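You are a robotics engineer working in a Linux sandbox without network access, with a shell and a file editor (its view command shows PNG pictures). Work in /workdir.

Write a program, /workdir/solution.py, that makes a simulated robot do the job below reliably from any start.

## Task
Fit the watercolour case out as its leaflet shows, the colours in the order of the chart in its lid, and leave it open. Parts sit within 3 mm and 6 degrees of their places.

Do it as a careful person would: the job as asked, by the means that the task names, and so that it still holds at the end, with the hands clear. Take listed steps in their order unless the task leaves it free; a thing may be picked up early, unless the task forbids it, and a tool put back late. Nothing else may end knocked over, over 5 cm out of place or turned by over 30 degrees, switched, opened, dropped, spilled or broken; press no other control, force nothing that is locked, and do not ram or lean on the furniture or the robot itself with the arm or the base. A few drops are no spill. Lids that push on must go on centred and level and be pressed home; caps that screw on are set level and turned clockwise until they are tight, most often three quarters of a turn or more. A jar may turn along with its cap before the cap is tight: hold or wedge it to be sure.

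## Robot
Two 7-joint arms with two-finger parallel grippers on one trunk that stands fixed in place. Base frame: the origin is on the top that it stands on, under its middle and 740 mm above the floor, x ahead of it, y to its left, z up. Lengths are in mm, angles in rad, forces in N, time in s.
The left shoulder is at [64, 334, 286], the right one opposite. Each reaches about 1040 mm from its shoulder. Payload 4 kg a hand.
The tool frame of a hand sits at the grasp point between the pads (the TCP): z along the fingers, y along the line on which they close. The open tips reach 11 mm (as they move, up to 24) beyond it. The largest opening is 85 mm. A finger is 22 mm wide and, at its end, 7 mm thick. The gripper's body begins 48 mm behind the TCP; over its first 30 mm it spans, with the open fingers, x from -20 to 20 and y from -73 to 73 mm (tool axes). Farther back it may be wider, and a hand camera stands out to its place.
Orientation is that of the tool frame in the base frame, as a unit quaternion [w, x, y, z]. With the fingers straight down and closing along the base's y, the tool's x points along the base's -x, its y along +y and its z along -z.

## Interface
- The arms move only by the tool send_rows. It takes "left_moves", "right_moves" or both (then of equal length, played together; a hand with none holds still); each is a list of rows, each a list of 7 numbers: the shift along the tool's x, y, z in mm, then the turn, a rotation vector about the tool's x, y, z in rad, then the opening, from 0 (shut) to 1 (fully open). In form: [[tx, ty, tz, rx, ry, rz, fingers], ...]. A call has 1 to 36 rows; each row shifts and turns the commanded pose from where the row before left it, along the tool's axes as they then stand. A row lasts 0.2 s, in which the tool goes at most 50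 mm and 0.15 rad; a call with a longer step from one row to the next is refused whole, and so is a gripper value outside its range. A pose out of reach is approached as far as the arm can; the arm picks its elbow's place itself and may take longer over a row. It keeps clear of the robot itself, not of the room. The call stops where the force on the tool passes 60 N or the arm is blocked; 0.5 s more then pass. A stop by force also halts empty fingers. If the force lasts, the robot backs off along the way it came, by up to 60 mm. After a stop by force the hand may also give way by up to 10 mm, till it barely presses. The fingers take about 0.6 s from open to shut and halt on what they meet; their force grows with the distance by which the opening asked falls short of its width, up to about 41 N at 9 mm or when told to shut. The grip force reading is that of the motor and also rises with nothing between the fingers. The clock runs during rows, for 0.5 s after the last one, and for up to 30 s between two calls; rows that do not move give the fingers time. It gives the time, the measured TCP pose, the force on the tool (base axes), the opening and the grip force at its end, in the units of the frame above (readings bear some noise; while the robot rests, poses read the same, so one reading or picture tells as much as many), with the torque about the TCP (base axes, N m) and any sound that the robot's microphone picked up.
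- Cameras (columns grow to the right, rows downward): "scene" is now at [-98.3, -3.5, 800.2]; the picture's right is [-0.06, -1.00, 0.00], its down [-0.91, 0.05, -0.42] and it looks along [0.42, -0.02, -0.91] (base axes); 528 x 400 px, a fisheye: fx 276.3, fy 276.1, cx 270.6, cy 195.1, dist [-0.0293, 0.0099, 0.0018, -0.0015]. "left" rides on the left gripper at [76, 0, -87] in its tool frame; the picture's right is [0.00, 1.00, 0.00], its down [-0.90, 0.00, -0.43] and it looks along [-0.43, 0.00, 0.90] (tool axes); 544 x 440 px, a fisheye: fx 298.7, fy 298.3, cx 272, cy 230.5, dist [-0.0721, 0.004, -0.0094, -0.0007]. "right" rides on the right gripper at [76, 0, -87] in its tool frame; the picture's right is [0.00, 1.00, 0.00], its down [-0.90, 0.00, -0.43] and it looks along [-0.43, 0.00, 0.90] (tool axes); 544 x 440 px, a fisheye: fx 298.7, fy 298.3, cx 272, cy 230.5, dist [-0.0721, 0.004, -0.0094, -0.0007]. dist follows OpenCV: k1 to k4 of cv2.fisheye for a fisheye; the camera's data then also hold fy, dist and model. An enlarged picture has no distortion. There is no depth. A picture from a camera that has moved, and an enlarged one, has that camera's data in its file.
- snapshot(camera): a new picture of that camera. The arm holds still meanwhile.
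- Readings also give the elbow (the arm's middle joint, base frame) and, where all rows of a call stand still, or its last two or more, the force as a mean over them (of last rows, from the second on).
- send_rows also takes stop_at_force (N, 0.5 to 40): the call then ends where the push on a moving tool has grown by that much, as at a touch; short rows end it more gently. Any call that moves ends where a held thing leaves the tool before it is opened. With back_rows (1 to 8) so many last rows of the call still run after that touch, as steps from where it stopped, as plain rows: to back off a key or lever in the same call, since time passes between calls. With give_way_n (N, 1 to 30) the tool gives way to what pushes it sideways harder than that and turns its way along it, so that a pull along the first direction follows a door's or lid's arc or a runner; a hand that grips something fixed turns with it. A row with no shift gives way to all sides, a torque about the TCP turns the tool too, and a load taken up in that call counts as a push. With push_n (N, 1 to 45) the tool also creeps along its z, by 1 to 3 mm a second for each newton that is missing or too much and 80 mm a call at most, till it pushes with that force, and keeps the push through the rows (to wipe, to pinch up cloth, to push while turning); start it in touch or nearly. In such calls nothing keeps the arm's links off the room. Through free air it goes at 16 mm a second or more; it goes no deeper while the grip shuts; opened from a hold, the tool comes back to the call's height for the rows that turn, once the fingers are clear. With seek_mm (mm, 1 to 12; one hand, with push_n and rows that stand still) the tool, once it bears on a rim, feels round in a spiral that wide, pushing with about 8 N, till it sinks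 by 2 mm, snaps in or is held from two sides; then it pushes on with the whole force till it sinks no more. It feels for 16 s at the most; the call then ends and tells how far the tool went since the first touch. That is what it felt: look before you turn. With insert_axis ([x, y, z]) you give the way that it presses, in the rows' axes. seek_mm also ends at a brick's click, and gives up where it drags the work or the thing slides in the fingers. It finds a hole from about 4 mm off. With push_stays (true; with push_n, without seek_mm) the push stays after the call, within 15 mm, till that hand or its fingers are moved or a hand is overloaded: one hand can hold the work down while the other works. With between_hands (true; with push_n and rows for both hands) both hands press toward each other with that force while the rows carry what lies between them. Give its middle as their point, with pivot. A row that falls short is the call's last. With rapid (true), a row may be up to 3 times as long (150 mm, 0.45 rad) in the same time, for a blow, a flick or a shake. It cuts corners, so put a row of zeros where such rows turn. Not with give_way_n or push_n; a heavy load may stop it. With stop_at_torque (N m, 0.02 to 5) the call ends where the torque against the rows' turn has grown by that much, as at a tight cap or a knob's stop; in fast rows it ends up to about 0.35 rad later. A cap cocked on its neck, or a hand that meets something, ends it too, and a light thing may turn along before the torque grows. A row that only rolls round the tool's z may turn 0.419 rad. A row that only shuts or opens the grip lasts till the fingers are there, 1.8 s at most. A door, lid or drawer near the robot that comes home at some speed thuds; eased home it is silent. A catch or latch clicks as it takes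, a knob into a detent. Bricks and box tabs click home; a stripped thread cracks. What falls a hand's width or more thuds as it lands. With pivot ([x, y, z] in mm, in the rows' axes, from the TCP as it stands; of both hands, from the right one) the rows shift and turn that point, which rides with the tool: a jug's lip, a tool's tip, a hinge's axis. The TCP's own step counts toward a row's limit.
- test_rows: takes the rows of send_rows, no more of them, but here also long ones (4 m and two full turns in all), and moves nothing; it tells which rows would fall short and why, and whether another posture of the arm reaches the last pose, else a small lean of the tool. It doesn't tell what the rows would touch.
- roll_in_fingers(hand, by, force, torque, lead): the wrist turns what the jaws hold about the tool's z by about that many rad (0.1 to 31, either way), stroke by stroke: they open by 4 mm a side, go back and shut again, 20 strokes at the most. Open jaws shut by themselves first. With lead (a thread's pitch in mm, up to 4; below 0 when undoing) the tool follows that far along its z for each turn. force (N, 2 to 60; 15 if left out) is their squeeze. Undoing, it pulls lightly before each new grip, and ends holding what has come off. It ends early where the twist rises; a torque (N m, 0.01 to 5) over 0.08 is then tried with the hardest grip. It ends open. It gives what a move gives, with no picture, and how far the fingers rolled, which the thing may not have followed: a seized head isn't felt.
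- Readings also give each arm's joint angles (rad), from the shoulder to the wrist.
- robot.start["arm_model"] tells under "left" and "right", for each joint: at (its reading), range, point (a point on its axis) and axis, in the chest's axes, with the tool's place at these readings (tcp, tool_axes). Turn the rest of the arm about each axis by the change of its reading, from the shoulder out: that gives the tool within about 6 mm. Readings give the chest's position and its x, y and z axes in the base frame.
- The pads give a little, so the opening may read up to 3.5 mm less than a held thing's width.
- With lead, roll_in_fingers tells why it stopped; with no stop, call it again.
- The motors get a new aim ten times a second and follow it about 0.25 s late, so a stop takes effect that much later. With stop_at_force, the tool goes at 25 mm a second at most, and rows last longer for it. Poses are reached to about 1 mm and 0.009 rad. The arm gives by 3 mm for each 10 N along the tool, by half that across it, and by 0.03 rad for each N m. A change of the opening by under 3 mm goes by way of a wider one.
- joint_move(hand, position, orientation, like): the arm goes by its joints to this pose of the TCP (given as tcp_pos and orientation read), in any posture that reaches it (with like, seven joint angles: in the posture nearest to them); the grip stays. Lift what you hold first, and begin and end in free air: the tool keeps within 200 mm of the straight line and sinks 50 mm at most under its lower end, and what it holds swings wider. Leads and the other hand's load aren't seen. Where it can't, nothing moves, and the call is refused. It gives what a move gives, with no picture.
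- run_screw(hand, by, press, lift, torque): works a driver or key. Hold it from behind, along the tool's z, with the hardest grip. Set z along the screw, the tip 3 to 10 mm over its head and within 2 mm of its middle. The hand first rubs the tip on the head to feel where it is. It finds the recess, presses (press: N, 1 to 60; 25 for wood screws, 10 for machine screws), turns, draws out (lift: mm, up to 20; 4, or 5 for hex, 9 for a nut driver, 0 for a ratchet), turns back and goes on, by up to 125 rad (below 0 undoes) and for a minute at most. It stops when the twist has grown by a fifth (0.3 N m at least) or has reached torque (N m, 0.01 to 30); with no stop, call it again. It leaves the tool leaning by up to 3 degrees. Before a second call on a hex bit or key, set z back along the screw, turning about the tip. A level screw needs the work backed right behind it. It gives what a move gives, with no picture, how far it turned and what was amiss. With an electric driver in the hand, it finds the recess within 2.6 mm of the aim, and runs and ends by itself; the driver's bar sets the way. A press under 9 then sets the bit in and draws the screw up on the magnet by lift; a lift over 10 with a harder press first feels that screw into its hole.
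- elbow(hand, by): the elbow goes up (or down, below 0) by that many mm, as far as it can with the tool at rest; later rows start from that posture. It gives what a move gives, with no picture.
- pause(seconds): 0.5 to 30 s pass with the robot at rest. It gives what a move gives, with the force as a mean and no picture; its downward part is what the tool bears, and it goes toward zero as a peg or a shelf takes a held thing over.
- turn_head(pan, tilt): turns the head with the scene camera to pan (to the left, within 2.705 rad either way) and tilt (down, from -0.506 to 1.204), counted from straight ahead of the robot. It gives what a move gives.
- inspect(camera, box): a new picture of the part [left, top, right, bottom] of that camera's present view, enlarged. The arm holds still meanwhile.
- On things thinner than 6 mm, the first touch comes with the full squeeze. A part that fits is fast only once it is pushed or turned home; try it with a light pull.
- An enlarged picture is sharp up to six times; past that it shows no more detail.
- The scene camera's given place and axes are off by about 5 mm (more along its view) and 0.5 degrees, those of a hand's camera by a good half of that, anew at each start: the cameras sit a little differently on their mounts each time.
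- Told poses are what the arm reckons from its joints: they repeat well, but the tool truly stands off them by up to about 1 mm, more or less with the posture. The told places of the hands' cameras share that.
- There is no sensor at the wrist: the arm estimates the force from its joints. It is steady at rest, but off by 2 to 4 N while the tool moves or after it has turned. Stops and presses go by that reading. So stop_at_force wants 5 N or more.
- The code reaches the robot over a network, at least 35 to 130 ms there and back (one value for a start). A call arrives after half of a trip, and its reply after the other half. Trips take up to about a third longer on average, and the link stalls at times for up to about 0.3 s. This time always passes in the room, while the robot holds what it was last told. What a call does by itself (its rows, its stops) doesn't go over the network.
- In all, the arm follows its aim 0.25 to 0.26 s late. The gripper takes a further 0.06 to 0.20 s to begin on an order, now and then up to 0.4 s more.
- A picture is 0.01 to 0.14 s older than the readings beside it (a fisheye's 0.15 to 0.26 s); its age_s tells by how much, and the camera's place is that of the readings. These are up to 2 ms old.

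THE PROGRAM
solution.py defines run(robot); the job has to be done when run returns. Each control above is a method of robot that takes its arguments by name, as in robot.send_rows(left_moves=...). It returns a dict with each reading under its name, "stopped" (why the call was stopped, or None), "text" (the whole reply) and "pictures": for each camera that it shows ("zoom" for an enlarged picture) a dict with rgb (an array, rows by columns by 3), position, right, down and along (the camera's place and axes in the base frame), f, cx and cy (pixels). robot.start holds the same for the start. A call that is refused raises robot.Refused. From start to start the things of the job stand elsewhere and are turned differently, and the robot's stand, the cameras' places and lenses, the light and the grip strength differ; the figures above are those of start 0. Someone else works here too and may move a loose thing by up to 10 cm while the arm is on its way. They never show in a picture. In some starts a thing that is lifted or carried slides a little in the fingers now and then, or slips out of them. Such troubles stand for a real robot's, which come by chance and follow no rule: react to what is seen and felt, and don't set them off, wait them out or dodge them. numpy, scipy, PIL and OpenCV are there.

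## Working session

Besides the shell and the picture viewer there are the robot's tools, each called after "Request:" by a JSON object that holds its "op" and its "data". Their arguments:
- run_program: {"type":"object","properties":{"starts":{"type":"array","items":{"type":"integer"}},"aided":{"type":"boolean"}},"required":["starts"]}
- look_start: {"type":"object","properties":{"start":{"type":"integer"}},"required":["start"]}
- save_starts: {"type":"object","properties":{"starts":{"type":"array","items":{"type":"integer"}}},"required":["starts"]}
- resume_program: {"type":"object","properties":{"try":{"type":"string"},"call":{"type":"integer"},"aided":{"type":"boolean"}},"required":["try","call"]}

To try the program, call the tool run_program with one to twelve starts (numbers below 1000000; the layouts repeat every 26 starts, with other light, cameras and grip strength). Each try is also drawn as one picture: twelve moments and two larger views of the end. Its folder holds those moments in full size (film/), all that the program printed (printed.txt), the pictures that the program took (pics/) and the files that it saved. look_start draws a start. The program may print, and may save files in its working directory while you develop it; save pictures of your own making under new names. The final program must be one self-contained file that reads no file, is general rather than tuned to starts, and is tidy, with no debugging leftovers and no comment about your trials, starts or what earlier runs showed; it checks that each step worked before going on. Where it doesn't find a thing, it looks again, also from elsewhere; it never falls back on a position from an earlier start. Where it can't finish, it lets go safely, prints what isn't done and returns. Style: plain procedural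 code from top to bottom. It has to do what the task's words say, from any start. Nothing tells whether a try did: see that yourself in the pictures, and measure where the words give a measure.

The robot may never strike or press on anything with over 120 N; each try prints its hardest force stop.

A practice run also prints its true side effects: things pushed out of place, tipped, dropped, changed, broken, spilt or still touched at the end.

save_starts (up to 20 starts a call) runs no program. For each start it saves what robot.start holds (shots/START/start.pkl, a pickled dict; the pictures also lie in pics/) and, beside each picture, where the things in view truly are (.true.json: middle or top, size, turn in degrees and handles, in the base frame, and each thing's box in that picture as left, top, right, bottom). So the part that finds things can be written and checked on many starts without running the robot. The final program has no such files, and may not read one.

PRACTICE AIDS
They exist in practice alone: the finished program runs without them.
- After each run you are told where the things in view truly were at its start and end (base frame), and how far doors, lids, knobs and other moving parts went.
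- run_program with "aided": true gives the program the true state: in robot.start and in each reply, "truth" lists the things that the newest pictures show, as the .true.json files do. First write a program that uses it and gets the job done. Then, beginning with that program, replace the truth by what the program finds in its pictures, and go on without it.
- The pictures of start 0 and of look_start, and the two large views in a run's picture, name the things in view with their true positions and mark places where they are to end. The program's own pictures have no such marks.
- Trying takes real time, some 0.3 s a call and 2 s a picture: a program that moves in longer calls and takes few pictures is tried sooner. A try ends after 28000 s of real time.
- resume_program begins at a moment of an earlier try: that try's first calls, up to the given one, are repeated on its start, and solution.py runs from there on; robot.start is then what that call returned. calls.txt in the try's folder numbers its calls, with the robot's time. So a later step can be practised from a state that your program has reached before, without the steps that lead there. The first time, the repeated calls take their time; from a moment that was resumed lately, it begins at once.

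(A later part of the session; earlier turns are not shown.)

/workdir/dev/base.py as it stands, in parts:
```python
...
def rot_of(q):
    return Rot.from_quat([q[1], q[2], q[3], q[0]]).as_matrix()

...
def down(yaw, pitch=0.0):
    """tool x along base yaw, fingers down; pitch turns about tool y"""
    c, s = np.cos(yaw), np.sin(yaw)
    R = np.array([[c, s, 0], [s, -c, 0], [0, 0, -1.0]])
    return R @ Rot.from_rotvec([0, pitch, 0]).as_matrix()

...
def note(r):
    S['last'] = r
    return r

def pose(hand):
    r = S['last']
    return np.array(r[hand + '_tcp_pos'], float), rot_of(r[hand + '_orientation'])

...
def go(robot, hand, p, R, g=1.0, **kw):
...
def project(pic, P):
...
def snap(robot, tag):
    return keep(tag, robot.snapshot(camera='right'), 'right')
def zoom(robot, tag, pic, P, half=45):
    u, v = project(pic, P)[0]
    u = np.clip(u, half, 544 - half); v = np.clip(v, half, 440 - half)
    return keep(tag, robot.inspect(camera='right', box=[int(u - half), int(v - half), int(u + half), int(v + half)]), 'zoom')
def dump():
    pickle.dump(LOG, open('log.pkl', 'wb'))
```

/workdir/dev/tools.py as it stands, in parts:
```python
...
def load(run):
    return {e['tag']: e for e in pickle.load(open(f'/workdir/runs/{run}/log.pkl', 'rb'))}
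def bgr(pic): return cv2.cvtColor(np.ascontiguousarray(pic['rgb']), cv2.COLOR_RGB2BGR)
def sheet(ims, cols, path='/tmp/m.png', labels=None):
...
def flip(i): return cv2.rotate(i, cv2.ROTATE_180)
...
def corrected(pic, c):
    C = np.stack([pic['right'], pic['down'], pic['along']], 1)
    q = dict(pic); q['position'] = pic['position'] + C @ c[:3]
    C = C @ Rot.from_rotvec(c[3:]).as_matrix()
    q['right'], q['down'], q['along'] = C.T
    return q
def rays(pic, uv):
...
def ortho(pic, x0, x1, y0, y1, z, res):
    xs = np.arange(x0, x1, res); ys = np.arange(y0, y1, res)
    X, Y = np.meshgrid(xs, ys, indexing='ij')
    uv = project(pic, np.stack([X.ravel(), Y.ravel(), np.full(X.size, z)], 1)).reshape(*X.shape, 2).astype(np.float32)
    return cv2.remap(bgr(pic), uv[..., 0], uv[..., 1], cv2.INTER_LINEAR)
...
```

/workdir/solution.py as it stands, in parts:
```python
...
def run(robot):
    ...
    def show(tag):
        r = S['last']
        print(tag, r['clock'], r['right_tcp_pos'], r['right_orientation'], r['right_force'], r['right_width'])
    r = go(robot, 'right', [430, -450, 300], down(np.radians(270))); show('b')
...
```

View /tmp/m.png

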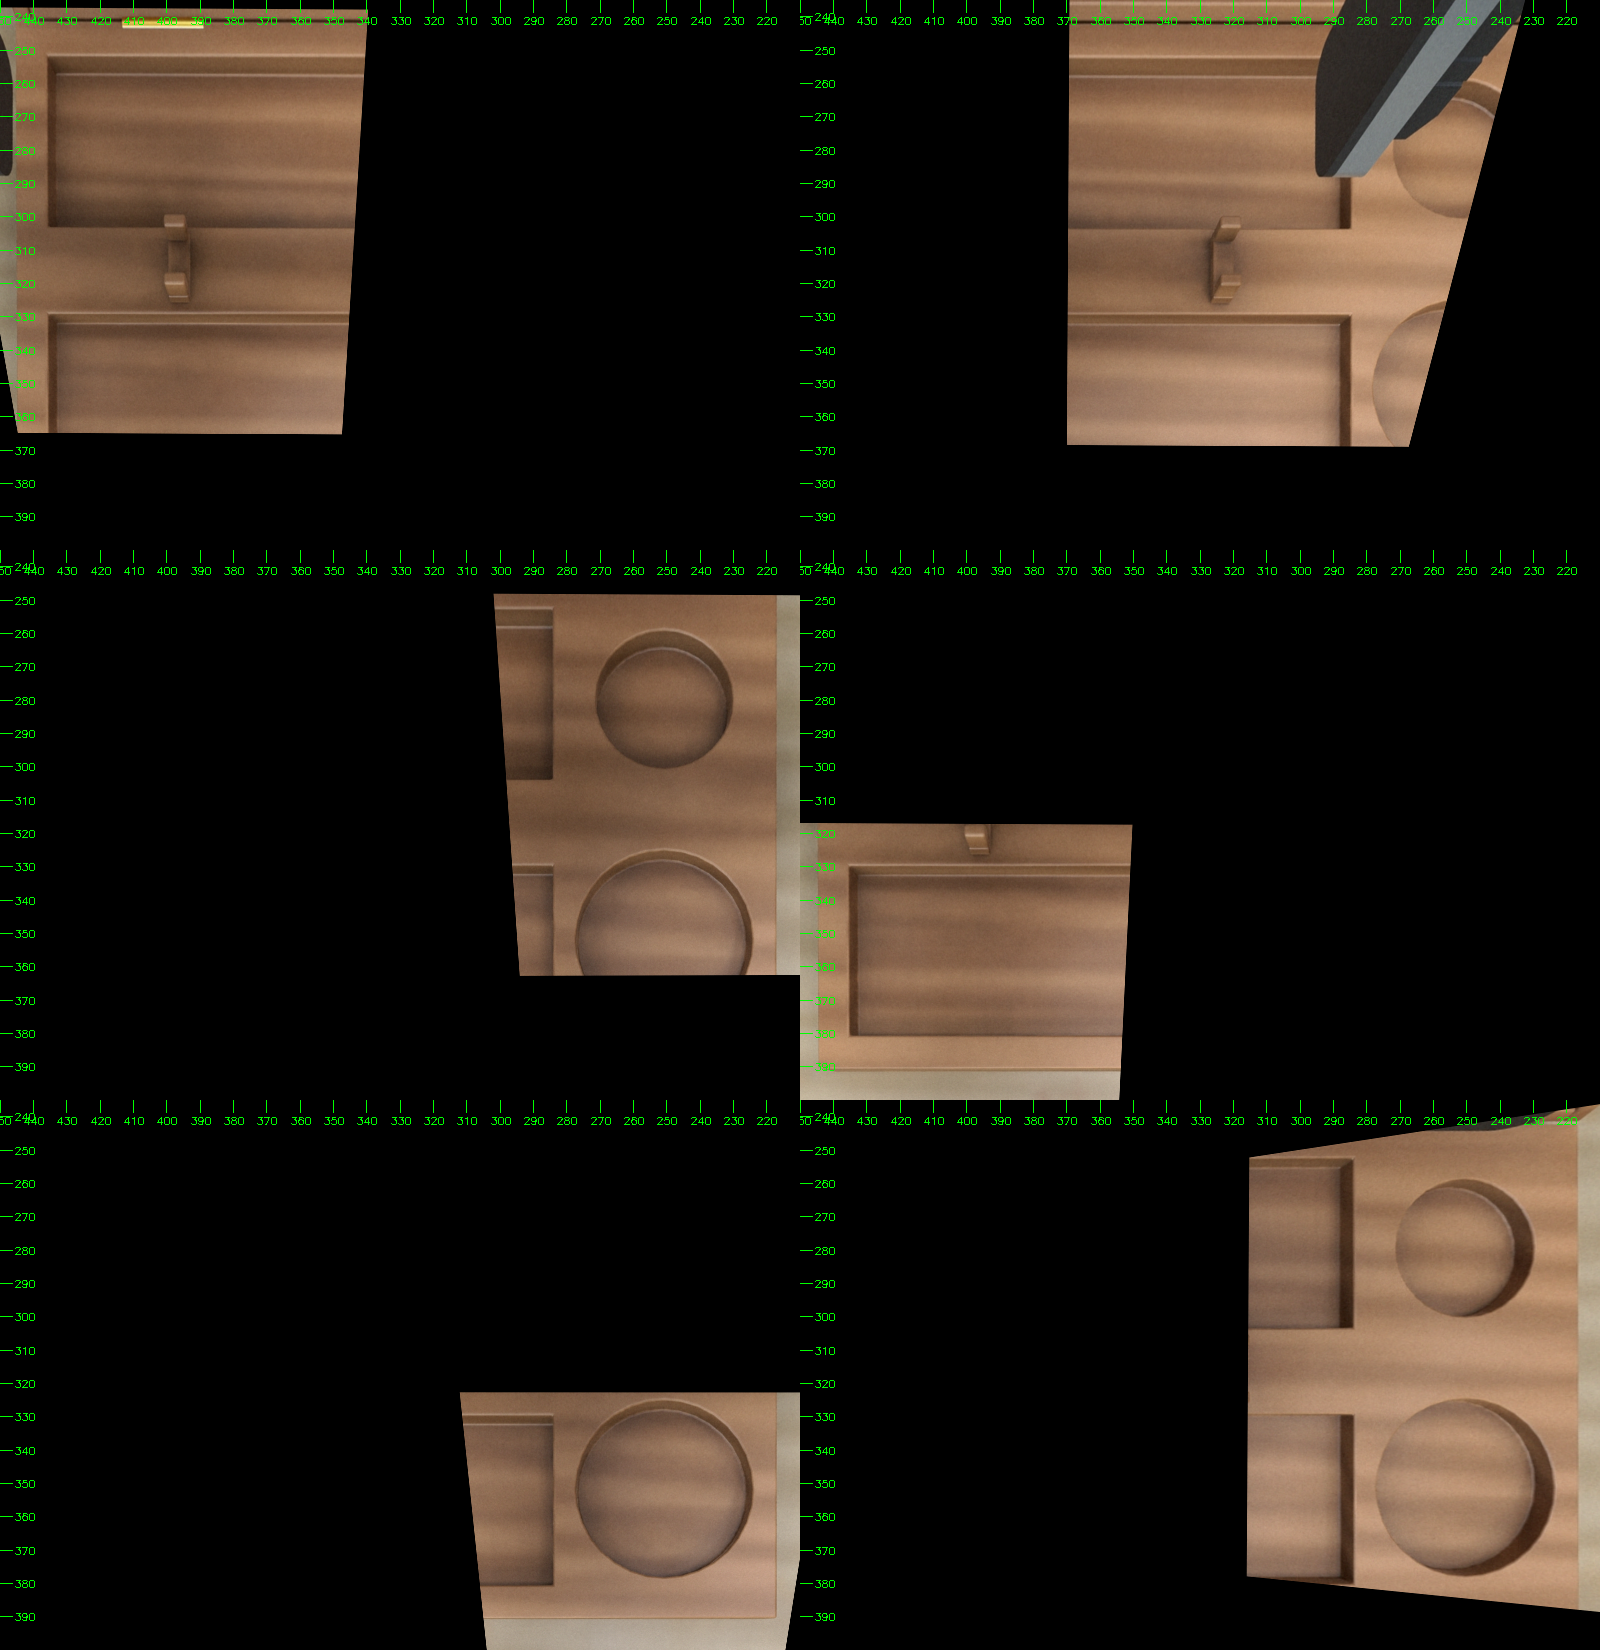

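```bash
cd /workdir; cat dev/base.py > solution.py; cat >> solution.py <<'EOF'

def run(robot):
    note(robot.start)
    def settle(g=1.0):
        note(robot.send_rows(right_moves=[[0, 0, 0, 0, 0, 0, g]] * 2))
    r = go(robot, 'right', [430, -450, 300], down(np.radians(270)))
    r = go(robot, 'right', [430, -330, 260], down(0, -0.15)); settle()
    pic = snap(robot, 'S')
    for i, y in enumerate((-510, -330, -150)):
        zoom(robot, f'S{i}', pic, [350, y, 20], 115)
    zoom(robot, 'Sall', pic, [330, -330, 20], 220)
    zoom(robot, 'chart', pic, [215, -330, 90], 100)
    go(robot, 'right', [440, -330, 90], down(0))
    for g in (1, 0.5, 0.3, 0.1):
        settle(g)
        pic = snap(robot, f'g{g}')
        p, R = pose('right')
        zoom(robot, f'g{g}z', pic, p + R @ [0, 0, 0], int(50 + 100 * g))
        if g in (1, 0.3):
            zoom(robot, f'g{g}a', pic, p + R @ [0, 42 * g + 5, 0], 55)
            zoom(robot, f'g{g}b', pic, p + R @ [0, -42 * g - 5, 0], 55)
    for tag, p, yaw, pitch, P, h in [('R', [466, -425, 70], 0, 0, [466, -425, 20], 150), ('R2', [466, -425, 70], 0, -0.4, [466, -425, 20], 150), ('R3', [466, -425, 70], -1.57, 0, [466, -425, 20], 150),
                 ('K', [391, -500, 65], -1.57, -0.4, [391, -500, 20], 60), ('K2', [391, -500, 65], 0, 0, [391, -500, 20], 60),
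                 ('Br', [250, -545, 70], 0, -0.1, [236, -545, 20], 160), ('Br2', [236, -545, 70], -1.57, 0, [236, -545, 20], 150)]:
        go(robot, 'right', p, down(yaw, pitch)); settle()
        pic = snap(robot, tag)
        zoom(robot, tag + 'z', pic, P, h)
    go(robot, 'right', [330, -560, 200], down(0))
    go(robot, 'right', [190, -560, 200], down(0, -0.45)); settle()
    pic = snap(robot, 'leaf')
    zoom(robot, 'leafz', pic, [70, -500, 75], 90)
    dump()
EOF
```

```text
(no output)
```

Request:
{"op": "run_program", "data": {"starts": [0]}}

```text
start 0: the program ran to its end; ended at 44 s after 59 calls; force stops 0; side effects: none; picture: runs/009_start0/film.png
truly, at the start (base frame, mm): pan rail middle [466.0, -425.0, 15.0], turned 90.0 degrees; pan rail middle [466.0, -235.0, 15.0], turned 90.0 degrees; watercolour block middle [391.0, -80.0, 17.0], turned 90.0 degrees; watercolour block middle [311.0, -500.0, 17.0], turned 96.0 degrees; watercolour block middle [311.0, -160.0, 17.0], turned 85.0 degrees; watercolour block middle [391.0, -580.0, 17.0], turned 88.0 degrees; watercolour block middle [311.0, -580.0, 17.0], turned 97.0 degrees; watercolour block middle [391.0, -160.0, 17.0], turned 86.0 degrees; watercolour block middle [391.0, -500.0, 17.0], turned 86.0 degrees; watercolour block middle [311.0, -80.0, 17.0], turned 97.0 degrees; mixing well middle [231.0, -160.0, 18.0], turned 90.0 degrees; brass dipper middle [231.0, -80.0, 22.0], turned 90.0 degrees; travel brush middle [236.0, -545.0, 23.0], turned 90.0 degrees; painting t-shirt middle [362.0, -774.0, 38.0], its own corners (two of the hem, then the upper outer ends) [[370.0, -854.0, 6.0], [359.0, -782.0, 5.0], [460.0, -725.0, 5.0], [286.0, -829.0, 5.0]],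 the middle of its top edge [386.0, -686.0, 12.0], 20% lying open; basket middle [371.0, -778.0, 35.0], turned 0.0 degrees; paint box board middle [351.0, -330.0, 13.0], turned 90.0 degrees
truly, at the end (base frame, mm): pan rail middle [466.0, -425.0, 15.0], turned 90.0 degrees; pan rail middle [466.0, -235.0, 15.0], turned 90.0 degrees; watercolour block middle [391.0, -80.0, 17.0], turned 90.0 degrees; watercolour block middle [311.0, -500.0, 17.0], turned 96.0 degrees; watercolour block middle [311.0, -160.0, 17.0], turned 85.0 degrees; watercolour block middle [391.0, -580.0, 17.0], turned 88.0 degrees; watercolour block middle [311.0, -580.0, 17.0], turned 97.0 degrees; watercolour block middle [391.0, -160.0, 17.0], turned 86.0 degrees; watercolour block middle [391.0, -500.0, 17.0], turned 86.0 degrees; watercolour block middle [311.0, -80.0, 17.0], turned 97.0 degrees; mixing well middle [231.0, -160.0, 18.0], turned 90.0 degrees; brass dipper middle [231.0, -80.0, 22.0], turned 90.0 degrees; travel brush middle [236.0, -545.0, 23.0], turned 90.0 degrees; leaflet middle [31.0, -658.0, 133.0], turned 94.0 degrees; watercolour case lid middle [204.0, -330.0, 89.0], turned to 105.0 degrees (shut 0.0, open 105.0); painting t-shirt middle [362.0, -774.0, 38.0], its own corners (two of the hem, then the upper outer ends) [[370.0, -854.0, 6.0], [359.0, -782.0, 5.0], [460.0, -725.0, 5.0], [286.0, -829.0, 5.0]], the middle of its top edge [386.0, -686.0, 12.0], 20% lying open
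truly, parts that move: watercolour case lid turns from 0 (shut) to 105 (open) degrees: 105 at the start, 105 to 105 on the way, 105 at the end
```

```bash
cd /workdir/dev; python3 -c "
from tools import *
L=load('009_start0')
tags=['g1z','g1a','g0.3z','g0.3a','Sall','S0','chart','Brz','leafz']
sheet([flip(bgr(L[t]['pic'])) for t in tags],3,labels=tags)
"
```

```text
(no output)
```

View /tmp/m.png

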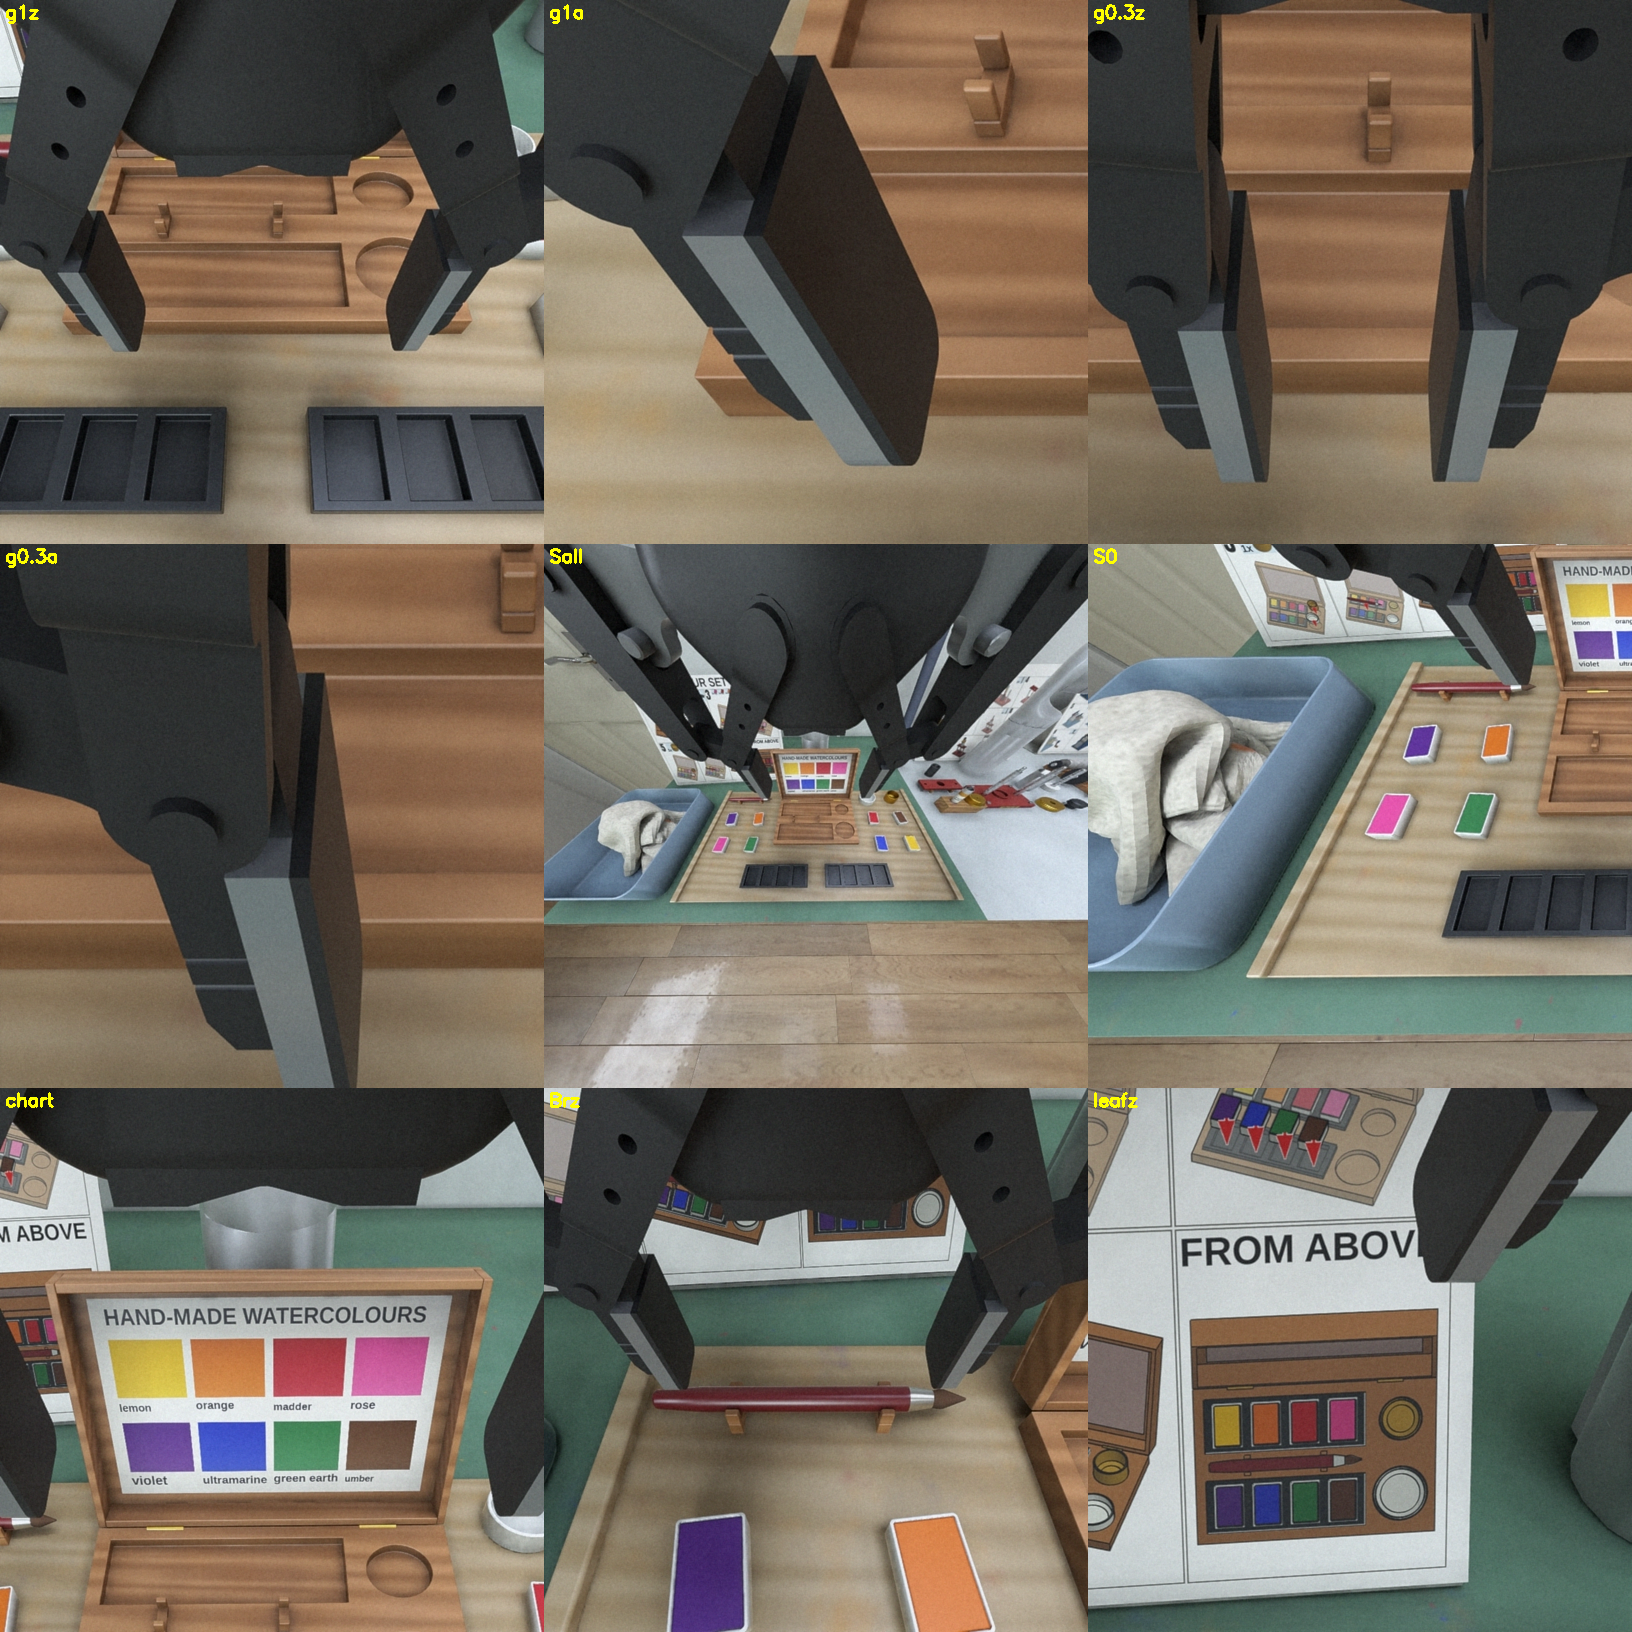

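```bash
cd /workdir/dev; cat > meas.py <<'EOF'
"""dev-only: fit parametric edge models to several pictures"""
from tools import *
from scipy.ndimage import gaussian_filter1d
from scipy.optimize import least_squares
X,Y,Z=np.eye(3); O=np.zeros(3)
def line(a,b,n1,n2=None,bright=O,n=6,cut=0.06):
    a=np.array(a,float);b=np.array(b,float); n2=n1 if n2 is None else n2
    s=cut+(1-2*cut)*(np.arange(n)+.5)/n
    return [np.r_[a+(b-a)*t,(b-a)*(1-2*cut)/n/2,bright,n1,n2] for t in s]
def rect(cx,cy,hx,hy,z,kind,bright=0,nx=4,ny=8):
    out=[]
    for o,t,d,l,n in [(X,Y,hx,hy,ny),(-X,Y,hx,hy,ny),(Y,X,hy,hx,nx),(-Y,X,hy,hx,nx)]:
        c=np.array([cx,cy,z])+o*d
        n1={'top':Z,'floor':-o,'foot':o}[kind]
        out+=line(c-t*l,c+t*l,n1,None,o*bright,n)
    return out
def ring(cx,cy,r,z,kind,bright=0,n=28):
    out=[]
    for a in np.arange(n)*2*np.pi/n:
        o=np.array([np.cos(a),np.sin(a),0]);t=np.array([-o[1],o[0],0])
        n1={'top':Z,'floor':-o,'foot':o}[kind]
        out.append(np.r_[np.array([cx,cy,z])+o*r,t*1.8,o*bright,n1,n1])
    return out
def moved(m,R,t):
    m=np.array(m); w=(m.reshape(-1,5,3)@R.T); w[:,0]+=t; return w
def measure(pic,w,reach,sig,minface=0.15):
    v=pic['position']-w[:,0]; dist=np.linalg.norm(v,axis=1); v/=dist[:,None]
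    uv=project(pic,w[:,0]); t=project(pic,w[:,0]+w[:,1])-uv
    n=np.stack([-t[:,1],t[:,0]],1)/np.linalg.norm(t,axis=1)[:,None]
    H,W=pic['rgb'].shape[:2]
    ok=(np.maximum((v*w[:,3]).sum(1),(v*w[:,4]).sum(1))>minface)&(uv[:,0]>10)&(uv[:,0]<W-10)&(uv[:,1]>10)&(uv[:,1]<H-10)&((-v)@pic['along']>0)
    pol=np.sign(((project(pic,w[:,0]+w[:,2]*.1)-uv)*n).sum(1))*(np.abs(w[:,2]).sum(1)>0)
    s=pic['f']/np.median(dist); d=np.arange(-int(reach*s*2)-8,int(reach*s*2)+9)*.5
    k=np.linspace(-1,1,9)
    g=(uv[:,None,None]+n[:,None,None]*d[None,None,:,None]+t[:,None,None]*k[None,:,None,None]).astype(np.float32).reshape(-1,len(d),2)
    im=np.sqrt(pic['rgb'].astype(np.float32)+8)
    p=cv2.remap(im,g[...,0],g[...,1],cv2.INTER_LINEAR,borderMode=cv2.BORDER_REPLICATE).reshape(len(w),9,len(d),3).mean(1)
    G=np.linalg.norm(gaussian_filter1d(p,1.8,axis=1,order=1),axis=2)/1.732
    Gs=gaussian_filter1d(p.min(2),1.8,axis=1,order=1)*pol[:,None]
    G=np.where(pol[:,None]!=0,np.maximum(Gs,0),G)*2
    pk=np.zeros_like(G,bool); pk[:,1:-1]=(G[:,1:-1]>G[:,:-2])&(G[:,1:-1]>=G[:,2:])
    sc=np.where(pk,G,0)*np.exp(-.5*(d/(sig*s))**2)
    i=np.clip(sc.argmax(1),1,len(d)-2); r=np.arange(len(w))
    a,b,c=G[r,i-1],G[r,i],G[r,i+1]
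    off=d[i]+.5*np.clip(.5*(a-c)/(a-2*b+c-1e-9),-1,1)
    ok&=(b>0.06)&(np.abs(off)<reach*s)
    return ok,uv+n*off[:,None],n,s,b
def fit(views,model,p0,free,sched=((3,2),(2,1),(1,.5),(.8,.4),(.8,.4)),c0=None,t0=(0,0,0),yaw=0,vsig=(3,.01),gsig=2):
    """views: list of lists of pics sharing a pose"""
    th=np.r_[[p0[k] for k in free],np.zeros(6*len(views))]; th0=th.copy(); nf=len(free)
    def world(th,j):
        p=dict(p0); p.update(zip(free,th[:nf])); q=th[nf+6*j:nf+6*j+6]
        return p,Rot.from_rotvec(q[3:]).as_matrix()@Rot.from_rotvec([0,0,yaw]).as_matrix(),np.array(t0)+q[:3]
    for reach,sig in sched:
        obs=[]
        for j,v in enumerate(views):
            p,R,t=world(th,j); w=moved(model(p),R,t)
            for pic in v: obs.append((j,pic)+measure(pic,w,reach,sig))
        def res(th):
            out=[]; m=np.array(model(world(th,0)[0]))
            for j,pic,ok,uv,n,s,b in obs:
                _,R,t=world(th,j); out.append((((project(pic,m[:,:3]@R.T+t)-uv)*n).sum(1)/s)[ok])
            sg=np.r_[np.full(nf,gsig),np.tile(np.repeat(vsig,3),len(views))]
            return np.r_[np.concatenate(out),(th-th0)/sg*.15]
        s=least_squares(res,th,loss='cauchy',f_scale=sig*.4,x_scale=np.r_[np.ones(nf),np.tile([1,1,1,.01,.01,.01],len(views))],max_nfev=15); th=s.x
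    print({k:round(float(x),2) for k,x in zip(free,th)},'med res',np.median(np.abs(s.fun)).round(3),len(s.fun))
    print(th[nf:].reshape(-1,6).round(3))
    ims=[]
    for j,pic,ok,uv,n,s,b in obs:
        p,R,t=world(th,j); w=moved(model(p),R,t); im=bgr(pic).copy()
        for m,o in zip(w,ok):
            a,b_=project(pic,[m[0]-m[1]*.6,m[0]+m[1]*.6])*16
            if o and abs(a).max()<1e5: cv2.line(im,tuple(a.astype(int)),tuple(b_.astype(int)),(0,255,0),1,cv2.LINE_AA,4)
        ims.append(flip(im))
    return world(th,0)[0],ims,th[nf:].reshape(-1,6)
EOF
cat > m_case.py <<'EOF'
from meas import *
L=load('007_start0'); c=np.load('he0.npy')[:6]
views=[[corrected(L[f'{v}{i}']['pic'],c) for i in range(5)] for v in 'ABCDE']
def model(p):
    m=rect(0,0,74,114,0,'top',nx=12,ny=18)+rect(0,0,74,114,-p['h'],'foot',nx=12,ny=18)
    m=[k for k in m if k[0]>-73]
    for x in (p['xb'],p['xf']):
        m+=rect(x,p['y'],p['hx'],p['hy'],0,'top',nx=5,ny=14)+rect(x,p['y'],p['hx'],p['hy'],-p['d'],'floor',nx=5,ny=14)
    m+=ring(p['dx'],p['dy'],p['dr'],0,'top')+ring(p['dx'],p['dy'],p['dr'],-p['dd'],'floor')
    m+=ring(p['wx'],p['wy'],p['wr'],0,'top')+ring(p['wx'],p['wy'],p['wr'],-p['wd'],'floor')
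    for y in (p['r1'],p['r2']):
        for s in (1,-1): m+=rect(p['rx']+s*p['ro'],y,p['rhx'],p['rhy'],p['rz'],'top',nx=1,ny=1)
    return m
p0=dict(h=13,xb=-38.5,xf=38.5,y=-29,hx=25.6,hy=75.6,d=6,dx=-36.5,dy=80,dr=20.6,dd=6,wx=35,wy=80,wr=26.6,wd=6,r1=-66,r2=6.5,rx=0,ro=8.6,rhx=2,rhy=3,rz=12)
p,ims,q=fit(views,model,p0,list(p0),t0=(316.4,-330.7,22))
sheet([ims[i] for i in (0,1,7,10,12,15)],3)
EOF
time python3 m_case.py
```

```text
{'h': 12.37, 'xb': -38.74, 'xf': 38.53, 'y': -28.85, 'hx': 25.69, 'hy': 75.61, 'd': 6.46, 'dx': -36.74, 'dy': 80.07, 'dr': 20.63, 'dd': 6.25, 'wx': 35.14, 'wy': 80.06, 'wr': 26.64, 'wd': 6.42, 'r1': -64.86, 'r2': 7.21, 'rx': -0.16, 'ro': 8.24, 'rhx': 1.69, 'rhy': 2.78, 'rz': 11.87} med res 0.111 2068
[[-1.430e-01 -5.320e-01 -7.510e-01 -4.000e-03  7.000e-03  1.000e-03]
 [-4.340e-01 -1.020e-01 -1.009e+00  2.000e-03  8.000e-03 -3.000e-03]
 [ 1.130e-01 -3.430e-01 -7.790e-01 -5.000e-03  6.000e-03  2.000e-03]
 [ 5.200e-01  4.000e-03 -4.460e-01 -7.000e-03 -5.000e-03  0.000e+00]
 [-2.330e-01  1.780e-01 -8.920e-01  6.000e-03  1.000e-03  2.000e-03]]
real	0m15.455s
user	0m19.291s
sys	0m0.185s
```

View /tmp/m.png

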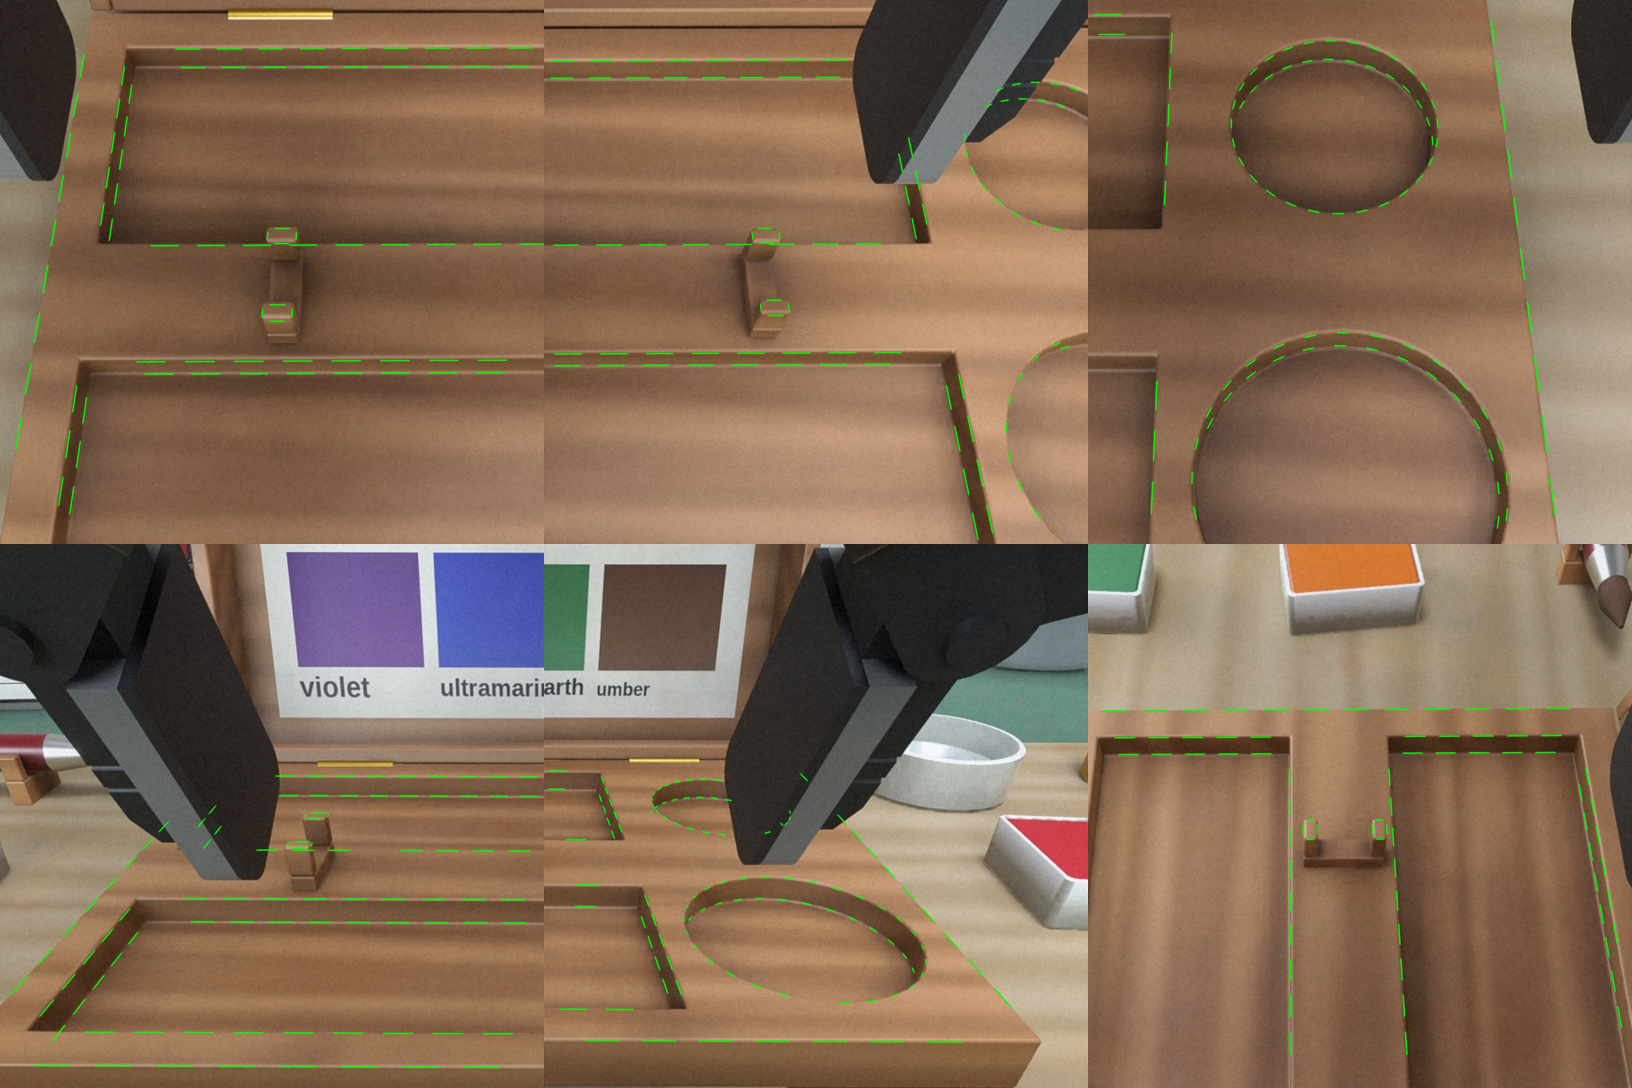

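```bash
cd /workdir/dev; cat > m_parts.py <<'EOF'
from meas import *
from base import rot_of
L=load('009_start0'); L7=load('007_start0'); c=np.load('he0.npy')[:6]
cp=lambda L,t:[corrected(L[t]['pic'],c)]
def rail(p):
    m=rect(0,0,25,75,0,'top',nx=5,ny=14)+rect(0,0,25,75,-p['h'],'foot',nx=5,ny=14)
    for k in (-1.5,-.5,.5,1.5):
        m+=rect(0,k*p['pitch'],p['hx'],p['hy'],0,'top',nx=4,ny=3)+rect(0,k*p['pitch'],p['hx'],p['hy'],-p['d'],'floor',nx=4,ny=3)
    return m
p0=dict(h=11,pitch=36,hx=20.6,hy=13.6,d=6)
p,i1,q=fit([cp(L,'Rz'),cp(L,'R2z'),cp(L,'R3z'),cp(L7,'Rz'),cp(L7,'R2z')],rail,p0,list(p0),t0=(466,-425,20),sched=((4,3),(3,2),(2,1),(1,.5),(.8,.4),(.8,.4)))
def block(p):
    return rect(0,0,20,13,0,'top',-1,nx=6,ny=4)+rect(0,0,p['hx'],p['hy'],-p['d'],'top',1,nx=6,ny=4)+rect(0,0,p['fx'],p['fy'],-15,'foot',nx=6,ny=4)
p0=dict(hx=18.8,hy=11.8,d=0,fx=20,fy=13)
p,i2,q=fit([cp(L,'Kz'),cp(L,'K2z'),cp(L7,'Kz')],block,p0,list(p0),t0=(391,-500,24),yaw=np.radians(-4),gsig=.5,sched=((4,3),(3,2),(2,1),(1,.5),(.8,.4),(.8,.4)))
def cup(r,h): return lambda p: ring(0,0,r,0,'top')+ring(0,0,p['ri'],0,'top')+ring(0,0,p['rf'],-h,'foot')
p,i3,q=fit([cp(L7,'well')],cup(26,18),dict(ri=24,rf=26),['ri','rf'],t0=(231,-160,27))
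p,i4,q=fit([cp(L7,'dipper')],cup(20,26),dict(ri=18,rf=20),['ri','rf'],t0=(231,-80,35))
sheet([i1[0],i1[1],i2[0],i2[1],i3[0],i4[0]],3)
# chart
a=np.radians(105); up=np.array([np.cos(a),0,np.sin(a)]); nrm=np.array([np.sin(a),0,-np.cos(a)])
pic=cp(L,'chart')[0]
for nm,uv in dict(lemonTL=(107,1340),roseTR=(429,1338),violBL=(131,1471),umberBR=(410,1469),lemonBR=(186,1396),paperTL=(86,1298),paperBR=(431,1491)).items():
    print(nm,end=' ')
    d=rays(pic,[543-uv[0],543-(uv[1]-1088)])[0]
    for off in (-10,-12,-14):
        P0=np.array([242,-330,22])+nrm*off; P=pic['position']+d*((P0-pic['position'])@nrm)/(d@nrm); print(np.round([(P-P0)@up,P[1]+330],1),end=' ')
    print()
EOF
python3 m_parts.py
```

```text
{'h': 9.99, 'pitch': 36.11, 'hx': 20.5, 'hy': 13.45, 'd': 6.22} med res 0.085 638
[[ 4.580e-01 -6.080e-01 -1.047e+00 -6.000e-03  8.000e-03  2.000e-03]
 [ 3.870e-01 -6.270e-01 -1.420e+00 -4.000e-03  7.000e-03  2.000e-03]
 [ 2.170e-01 -7.890e-01 -9.860e-01  3.000e-03  2.000e-03  1.000e-03]
 [ 9.460e-01 -1.444e+00 -1.423e+00  8.000e-03  5.100e-02 -3.000e-03]
 [ 7.500e-01 -4.850e-01 -1.720e+00 -4.000e-03  7.000e-03  2.000e-03]]
{'hx': 18.73, 'hy': 11.75, 'd': 0.2, 'fx': 19.15, 'fy': 12.45} med res 0.018 157
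[[ 3.000e-02 -9.400e-01 -1.257e+00  3.000e-03  0.000e+00  4.000e-03]
 [ 7.290e-01 -9.400e-01 -4.160e-01 -1.000e-03  4.000e-03  5.000e-03]
 [ 1.300e-01 -2.208e+00 -2.400e-01 -1.000e-03  6.000e-03  0.000e+00]]
{'ri': 24.39, 'rf': 25.97} med res 0.063 74
[[-1.826e+00 -1.010e+00 -3.025e+00 -1.000e-03  1.000e-03  0.000e+00]]
{'ri': 19.99, 'rf': 22.58} med res 0.065 72
[[-1.1347e+01  3.7560e+00 -1.7268e+01  9.0000e-03  5.5000e-02 -0.0000e+00]]
lemonTL [117.5 -90.6] [116.9 -91.1] [116.2 -91.6] 
roseTR [116.4  87.1] [115.8  87.6] [115.1  88.1] 
violBL [ 36.9 -89.9] [ 35.8 -90.4] [ 34.7 -90.9] 
umberBR [36.  87.3] [34.9 87.7] [33.8 88.2] 
lemonBR [ 85.3 -50.1] [ 84.5 -50.4] [ 83.7 -50.7] 
paperTL [139.2 -97.8] [138.6 -98.3] [138.1 -98.9] 
paperBR [ 19.9 103. ] [ 18.7 103.6] [ 17.5 104.2] 
```

View /tmp/m.png

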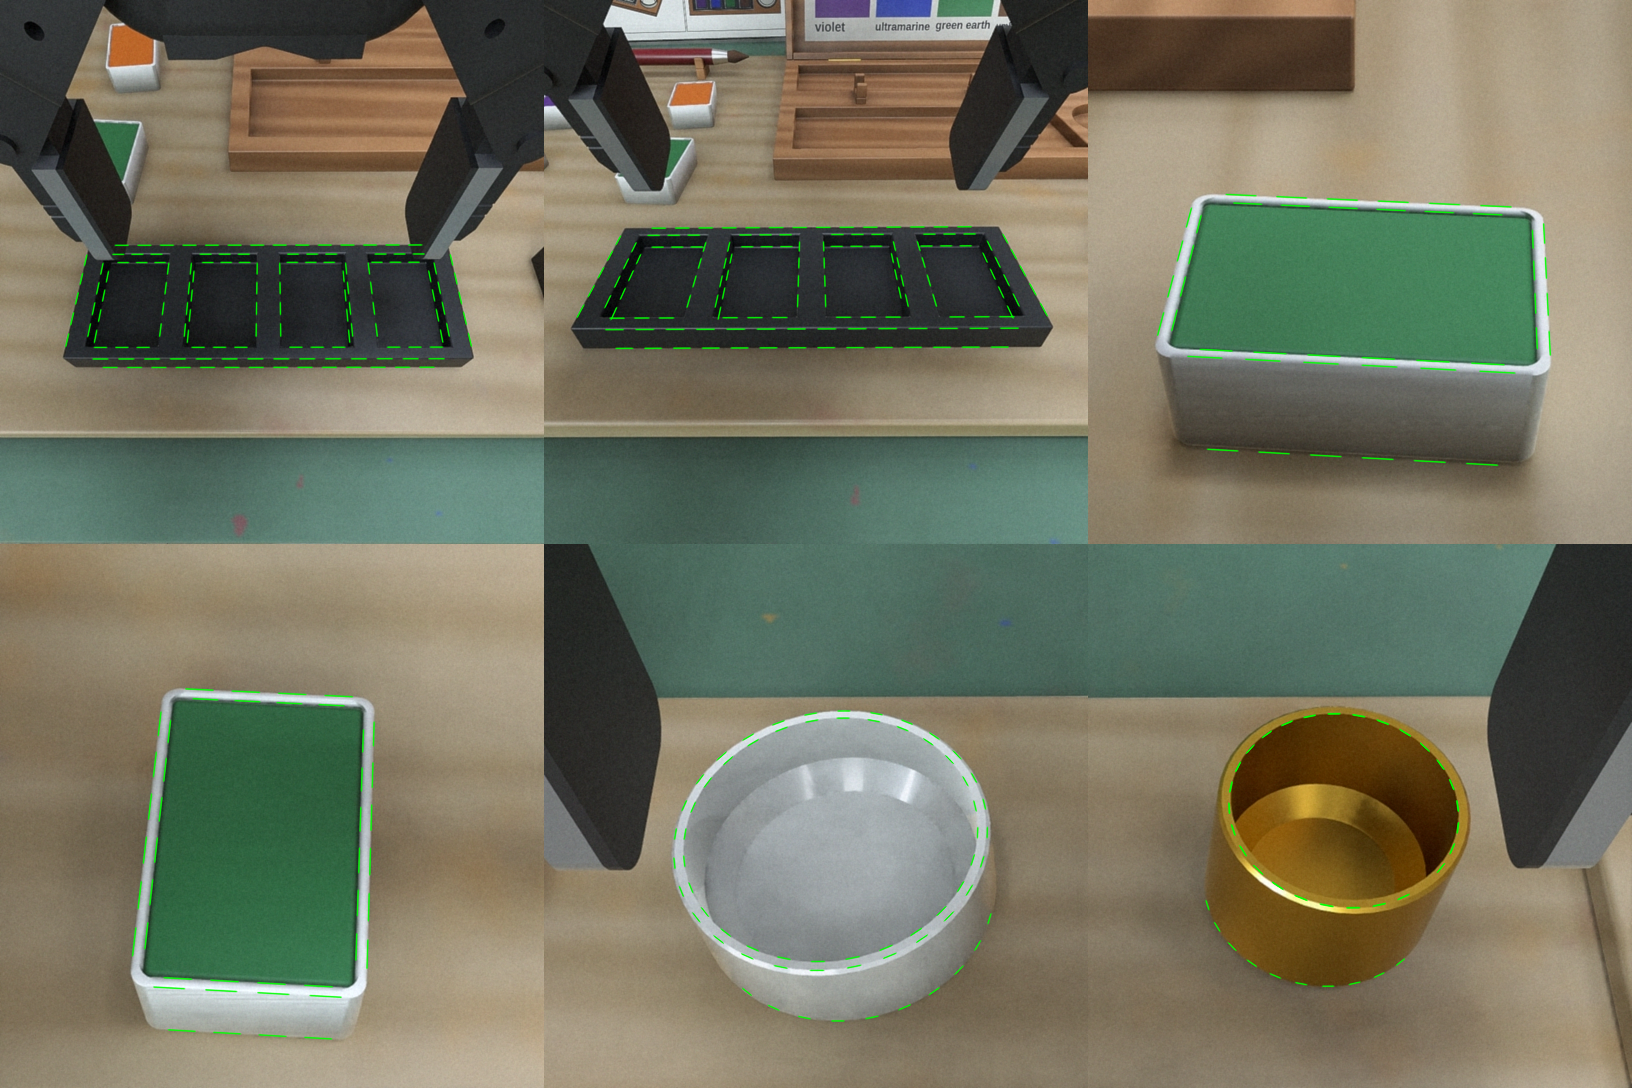

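```bash
cd /workdir/dev; cat > m_fing.py <<'EOF'
from meas import *
from base import rot_of
L=load('009_start0'); L7=load('007_start0'); c=np.load('he0.npy')[:6]
for t in ['S','g1','R2','K','Br2']:
    e=L[t]; R=rot_of(e['read']['right_orientation']); p=np.array(e['read']['right_tcp_pos']); pic=e['pic']
    print(t,(R.T@(pic['position']-p)).round(2),(R.T@pic['right']).round(4),(R.T@pic['along']).round(4))
def intool(e,c):
    pic=dict(e['pic']); a=np.radians(25.5)
    pic.update(position=np.array([76.,0,-87]),right=Y,along=np.array([-np.sin(a),0,np.cos(a)]),down=np.array([-np.cos(a),0,-np.sin(a)]))
    return corrected(pic,c)
ims=[]
for t in ['g1a','g1b','g0.3z','g0.1z']:
    pic=intool(L[t],c); w=L[t]['read']['right_width']; print(t,w)
    yc={'g1a':45,'g1b':-45}.get(t,0); res=.1
    ys=np.arange(yc-25,yc+25,res); zs=np.arange(-32,30,res); Zg,Yg=np.meshgrid(zs,ys,indexing='ij')
    uv=project(pic,np.stack([np.full(Zg.size,11.),Yg.ravel(),Zg.ravel()],1)).reshape(*Zg.shape,2).astype(np.float32)
    o=cv2.remap(bgr(pic),uv[...,0],uv[...,1],cv2.INTER_LINEAR); o=(255*(o/255.)**.6).astype(np.uint8)
    for z in range(-30,30,5): cv2.line(o,(0,int((z+32)/res)),(12,int((z+32)/res)),(0,255,0),1); cv2.putText(o,str(z),(14,int((z+32)/res)+4),0,.4,(0,255,0))
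    for y in range(yc-20,yc+25,5): cv2.line(o,(int((y-yc+25)/res),0),(int((y-yc+25)/res),12),(0,255,0),1); cv2.putText(o,str(y),(int((y-yc+25)/res)-10,26),0,.4,(0,255,0))
    ims.append(o)
sheet(ims,4,'/tmp/a.png')
o=ortho(corrected(L['Brz']['pic'],c),216,256,-630,-460,23,.085)
for y in range(-630,-460,5): cv2.line(o,(int((y+630)/.085),0),(int((y+630)/.085),12),(0,255,0),1); cv2.putText(o,str(y+545),(int((y+630)/.085)-10,26),0,.4,(0,255,0))
for x in range(220,256,5): cv2.line(o,(0,int((x-216)/.085)),(12,int((x-216)/.085)),(0,255,0),1); cv2.putText(o,str(x-236),(14,int((x-216)/.085)+4),0,.4,(0,255,0))
# leaflet from above
im=flip(bgr(L['leafz']['pic']))
src=np.float32([[1205.5-1088,1399.5-1088],[1362-1088,1392-1088],[1364-1088,1522-1088],[1208-1088,1533.5-1088]])
k=7.; dst=np.float32([[-104.6,-64.2],[46.6,-64.2],[46.6,64.2],[-104.6,64.2]])*k+[900,500]
w=cv2.warpPerspective(im,cv2.getPerspectiveTransform(src,dst.astype(np.float32)),(2000,1050),flags=cv2.INTER_CUBIC)
for y in range(-120,125,10): cv2.line(w,(int(900+y*k),545),(int(900+y*k),560),(0,255,0),1); cv2.putText(w,str(y),(int(900+y*k)-10,575),0,.5,(0,255,0))
cv2.imwrite('/tmp/m.png',np.vstack([cv2.imread('/tmp/a.png'),o[:,:2000],w[330:700]]))
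EOF
python3 m_fing.py
```

```text
S [ 76.13   0.57 -86.13] [-5.e-04  1.e+00 -7.e-04] [-4.300e-01  3.000e-04  9.028e-01]
g1 [ 76.17   0.46 -85.95] [ 6.0e-04  1.0e+00 -2.4e-03] [-0.4301  0.0025  0.9028]
R2 [ 76.31   0.54 -85.97] [-6.e-04  1.e+00 -7.e-04] [-4.288e-01  3.000e-04  9.033e-01]
K [ 77.24   0.3  -86.11] [ 1.4e-03  1.0e+00 -4.0e-04] [-4.288e-01  8.000e-04  9.034e-01]
Br2 [ 76.78   0.13 -85.91] [2.e-04 1.e+00 5.e-04] [-4.296e-01 -4.000e-04  9.030e-01]
g1a 85.2
g1b 85.2
g0.3z 25.2
g0.1z 8.1
```

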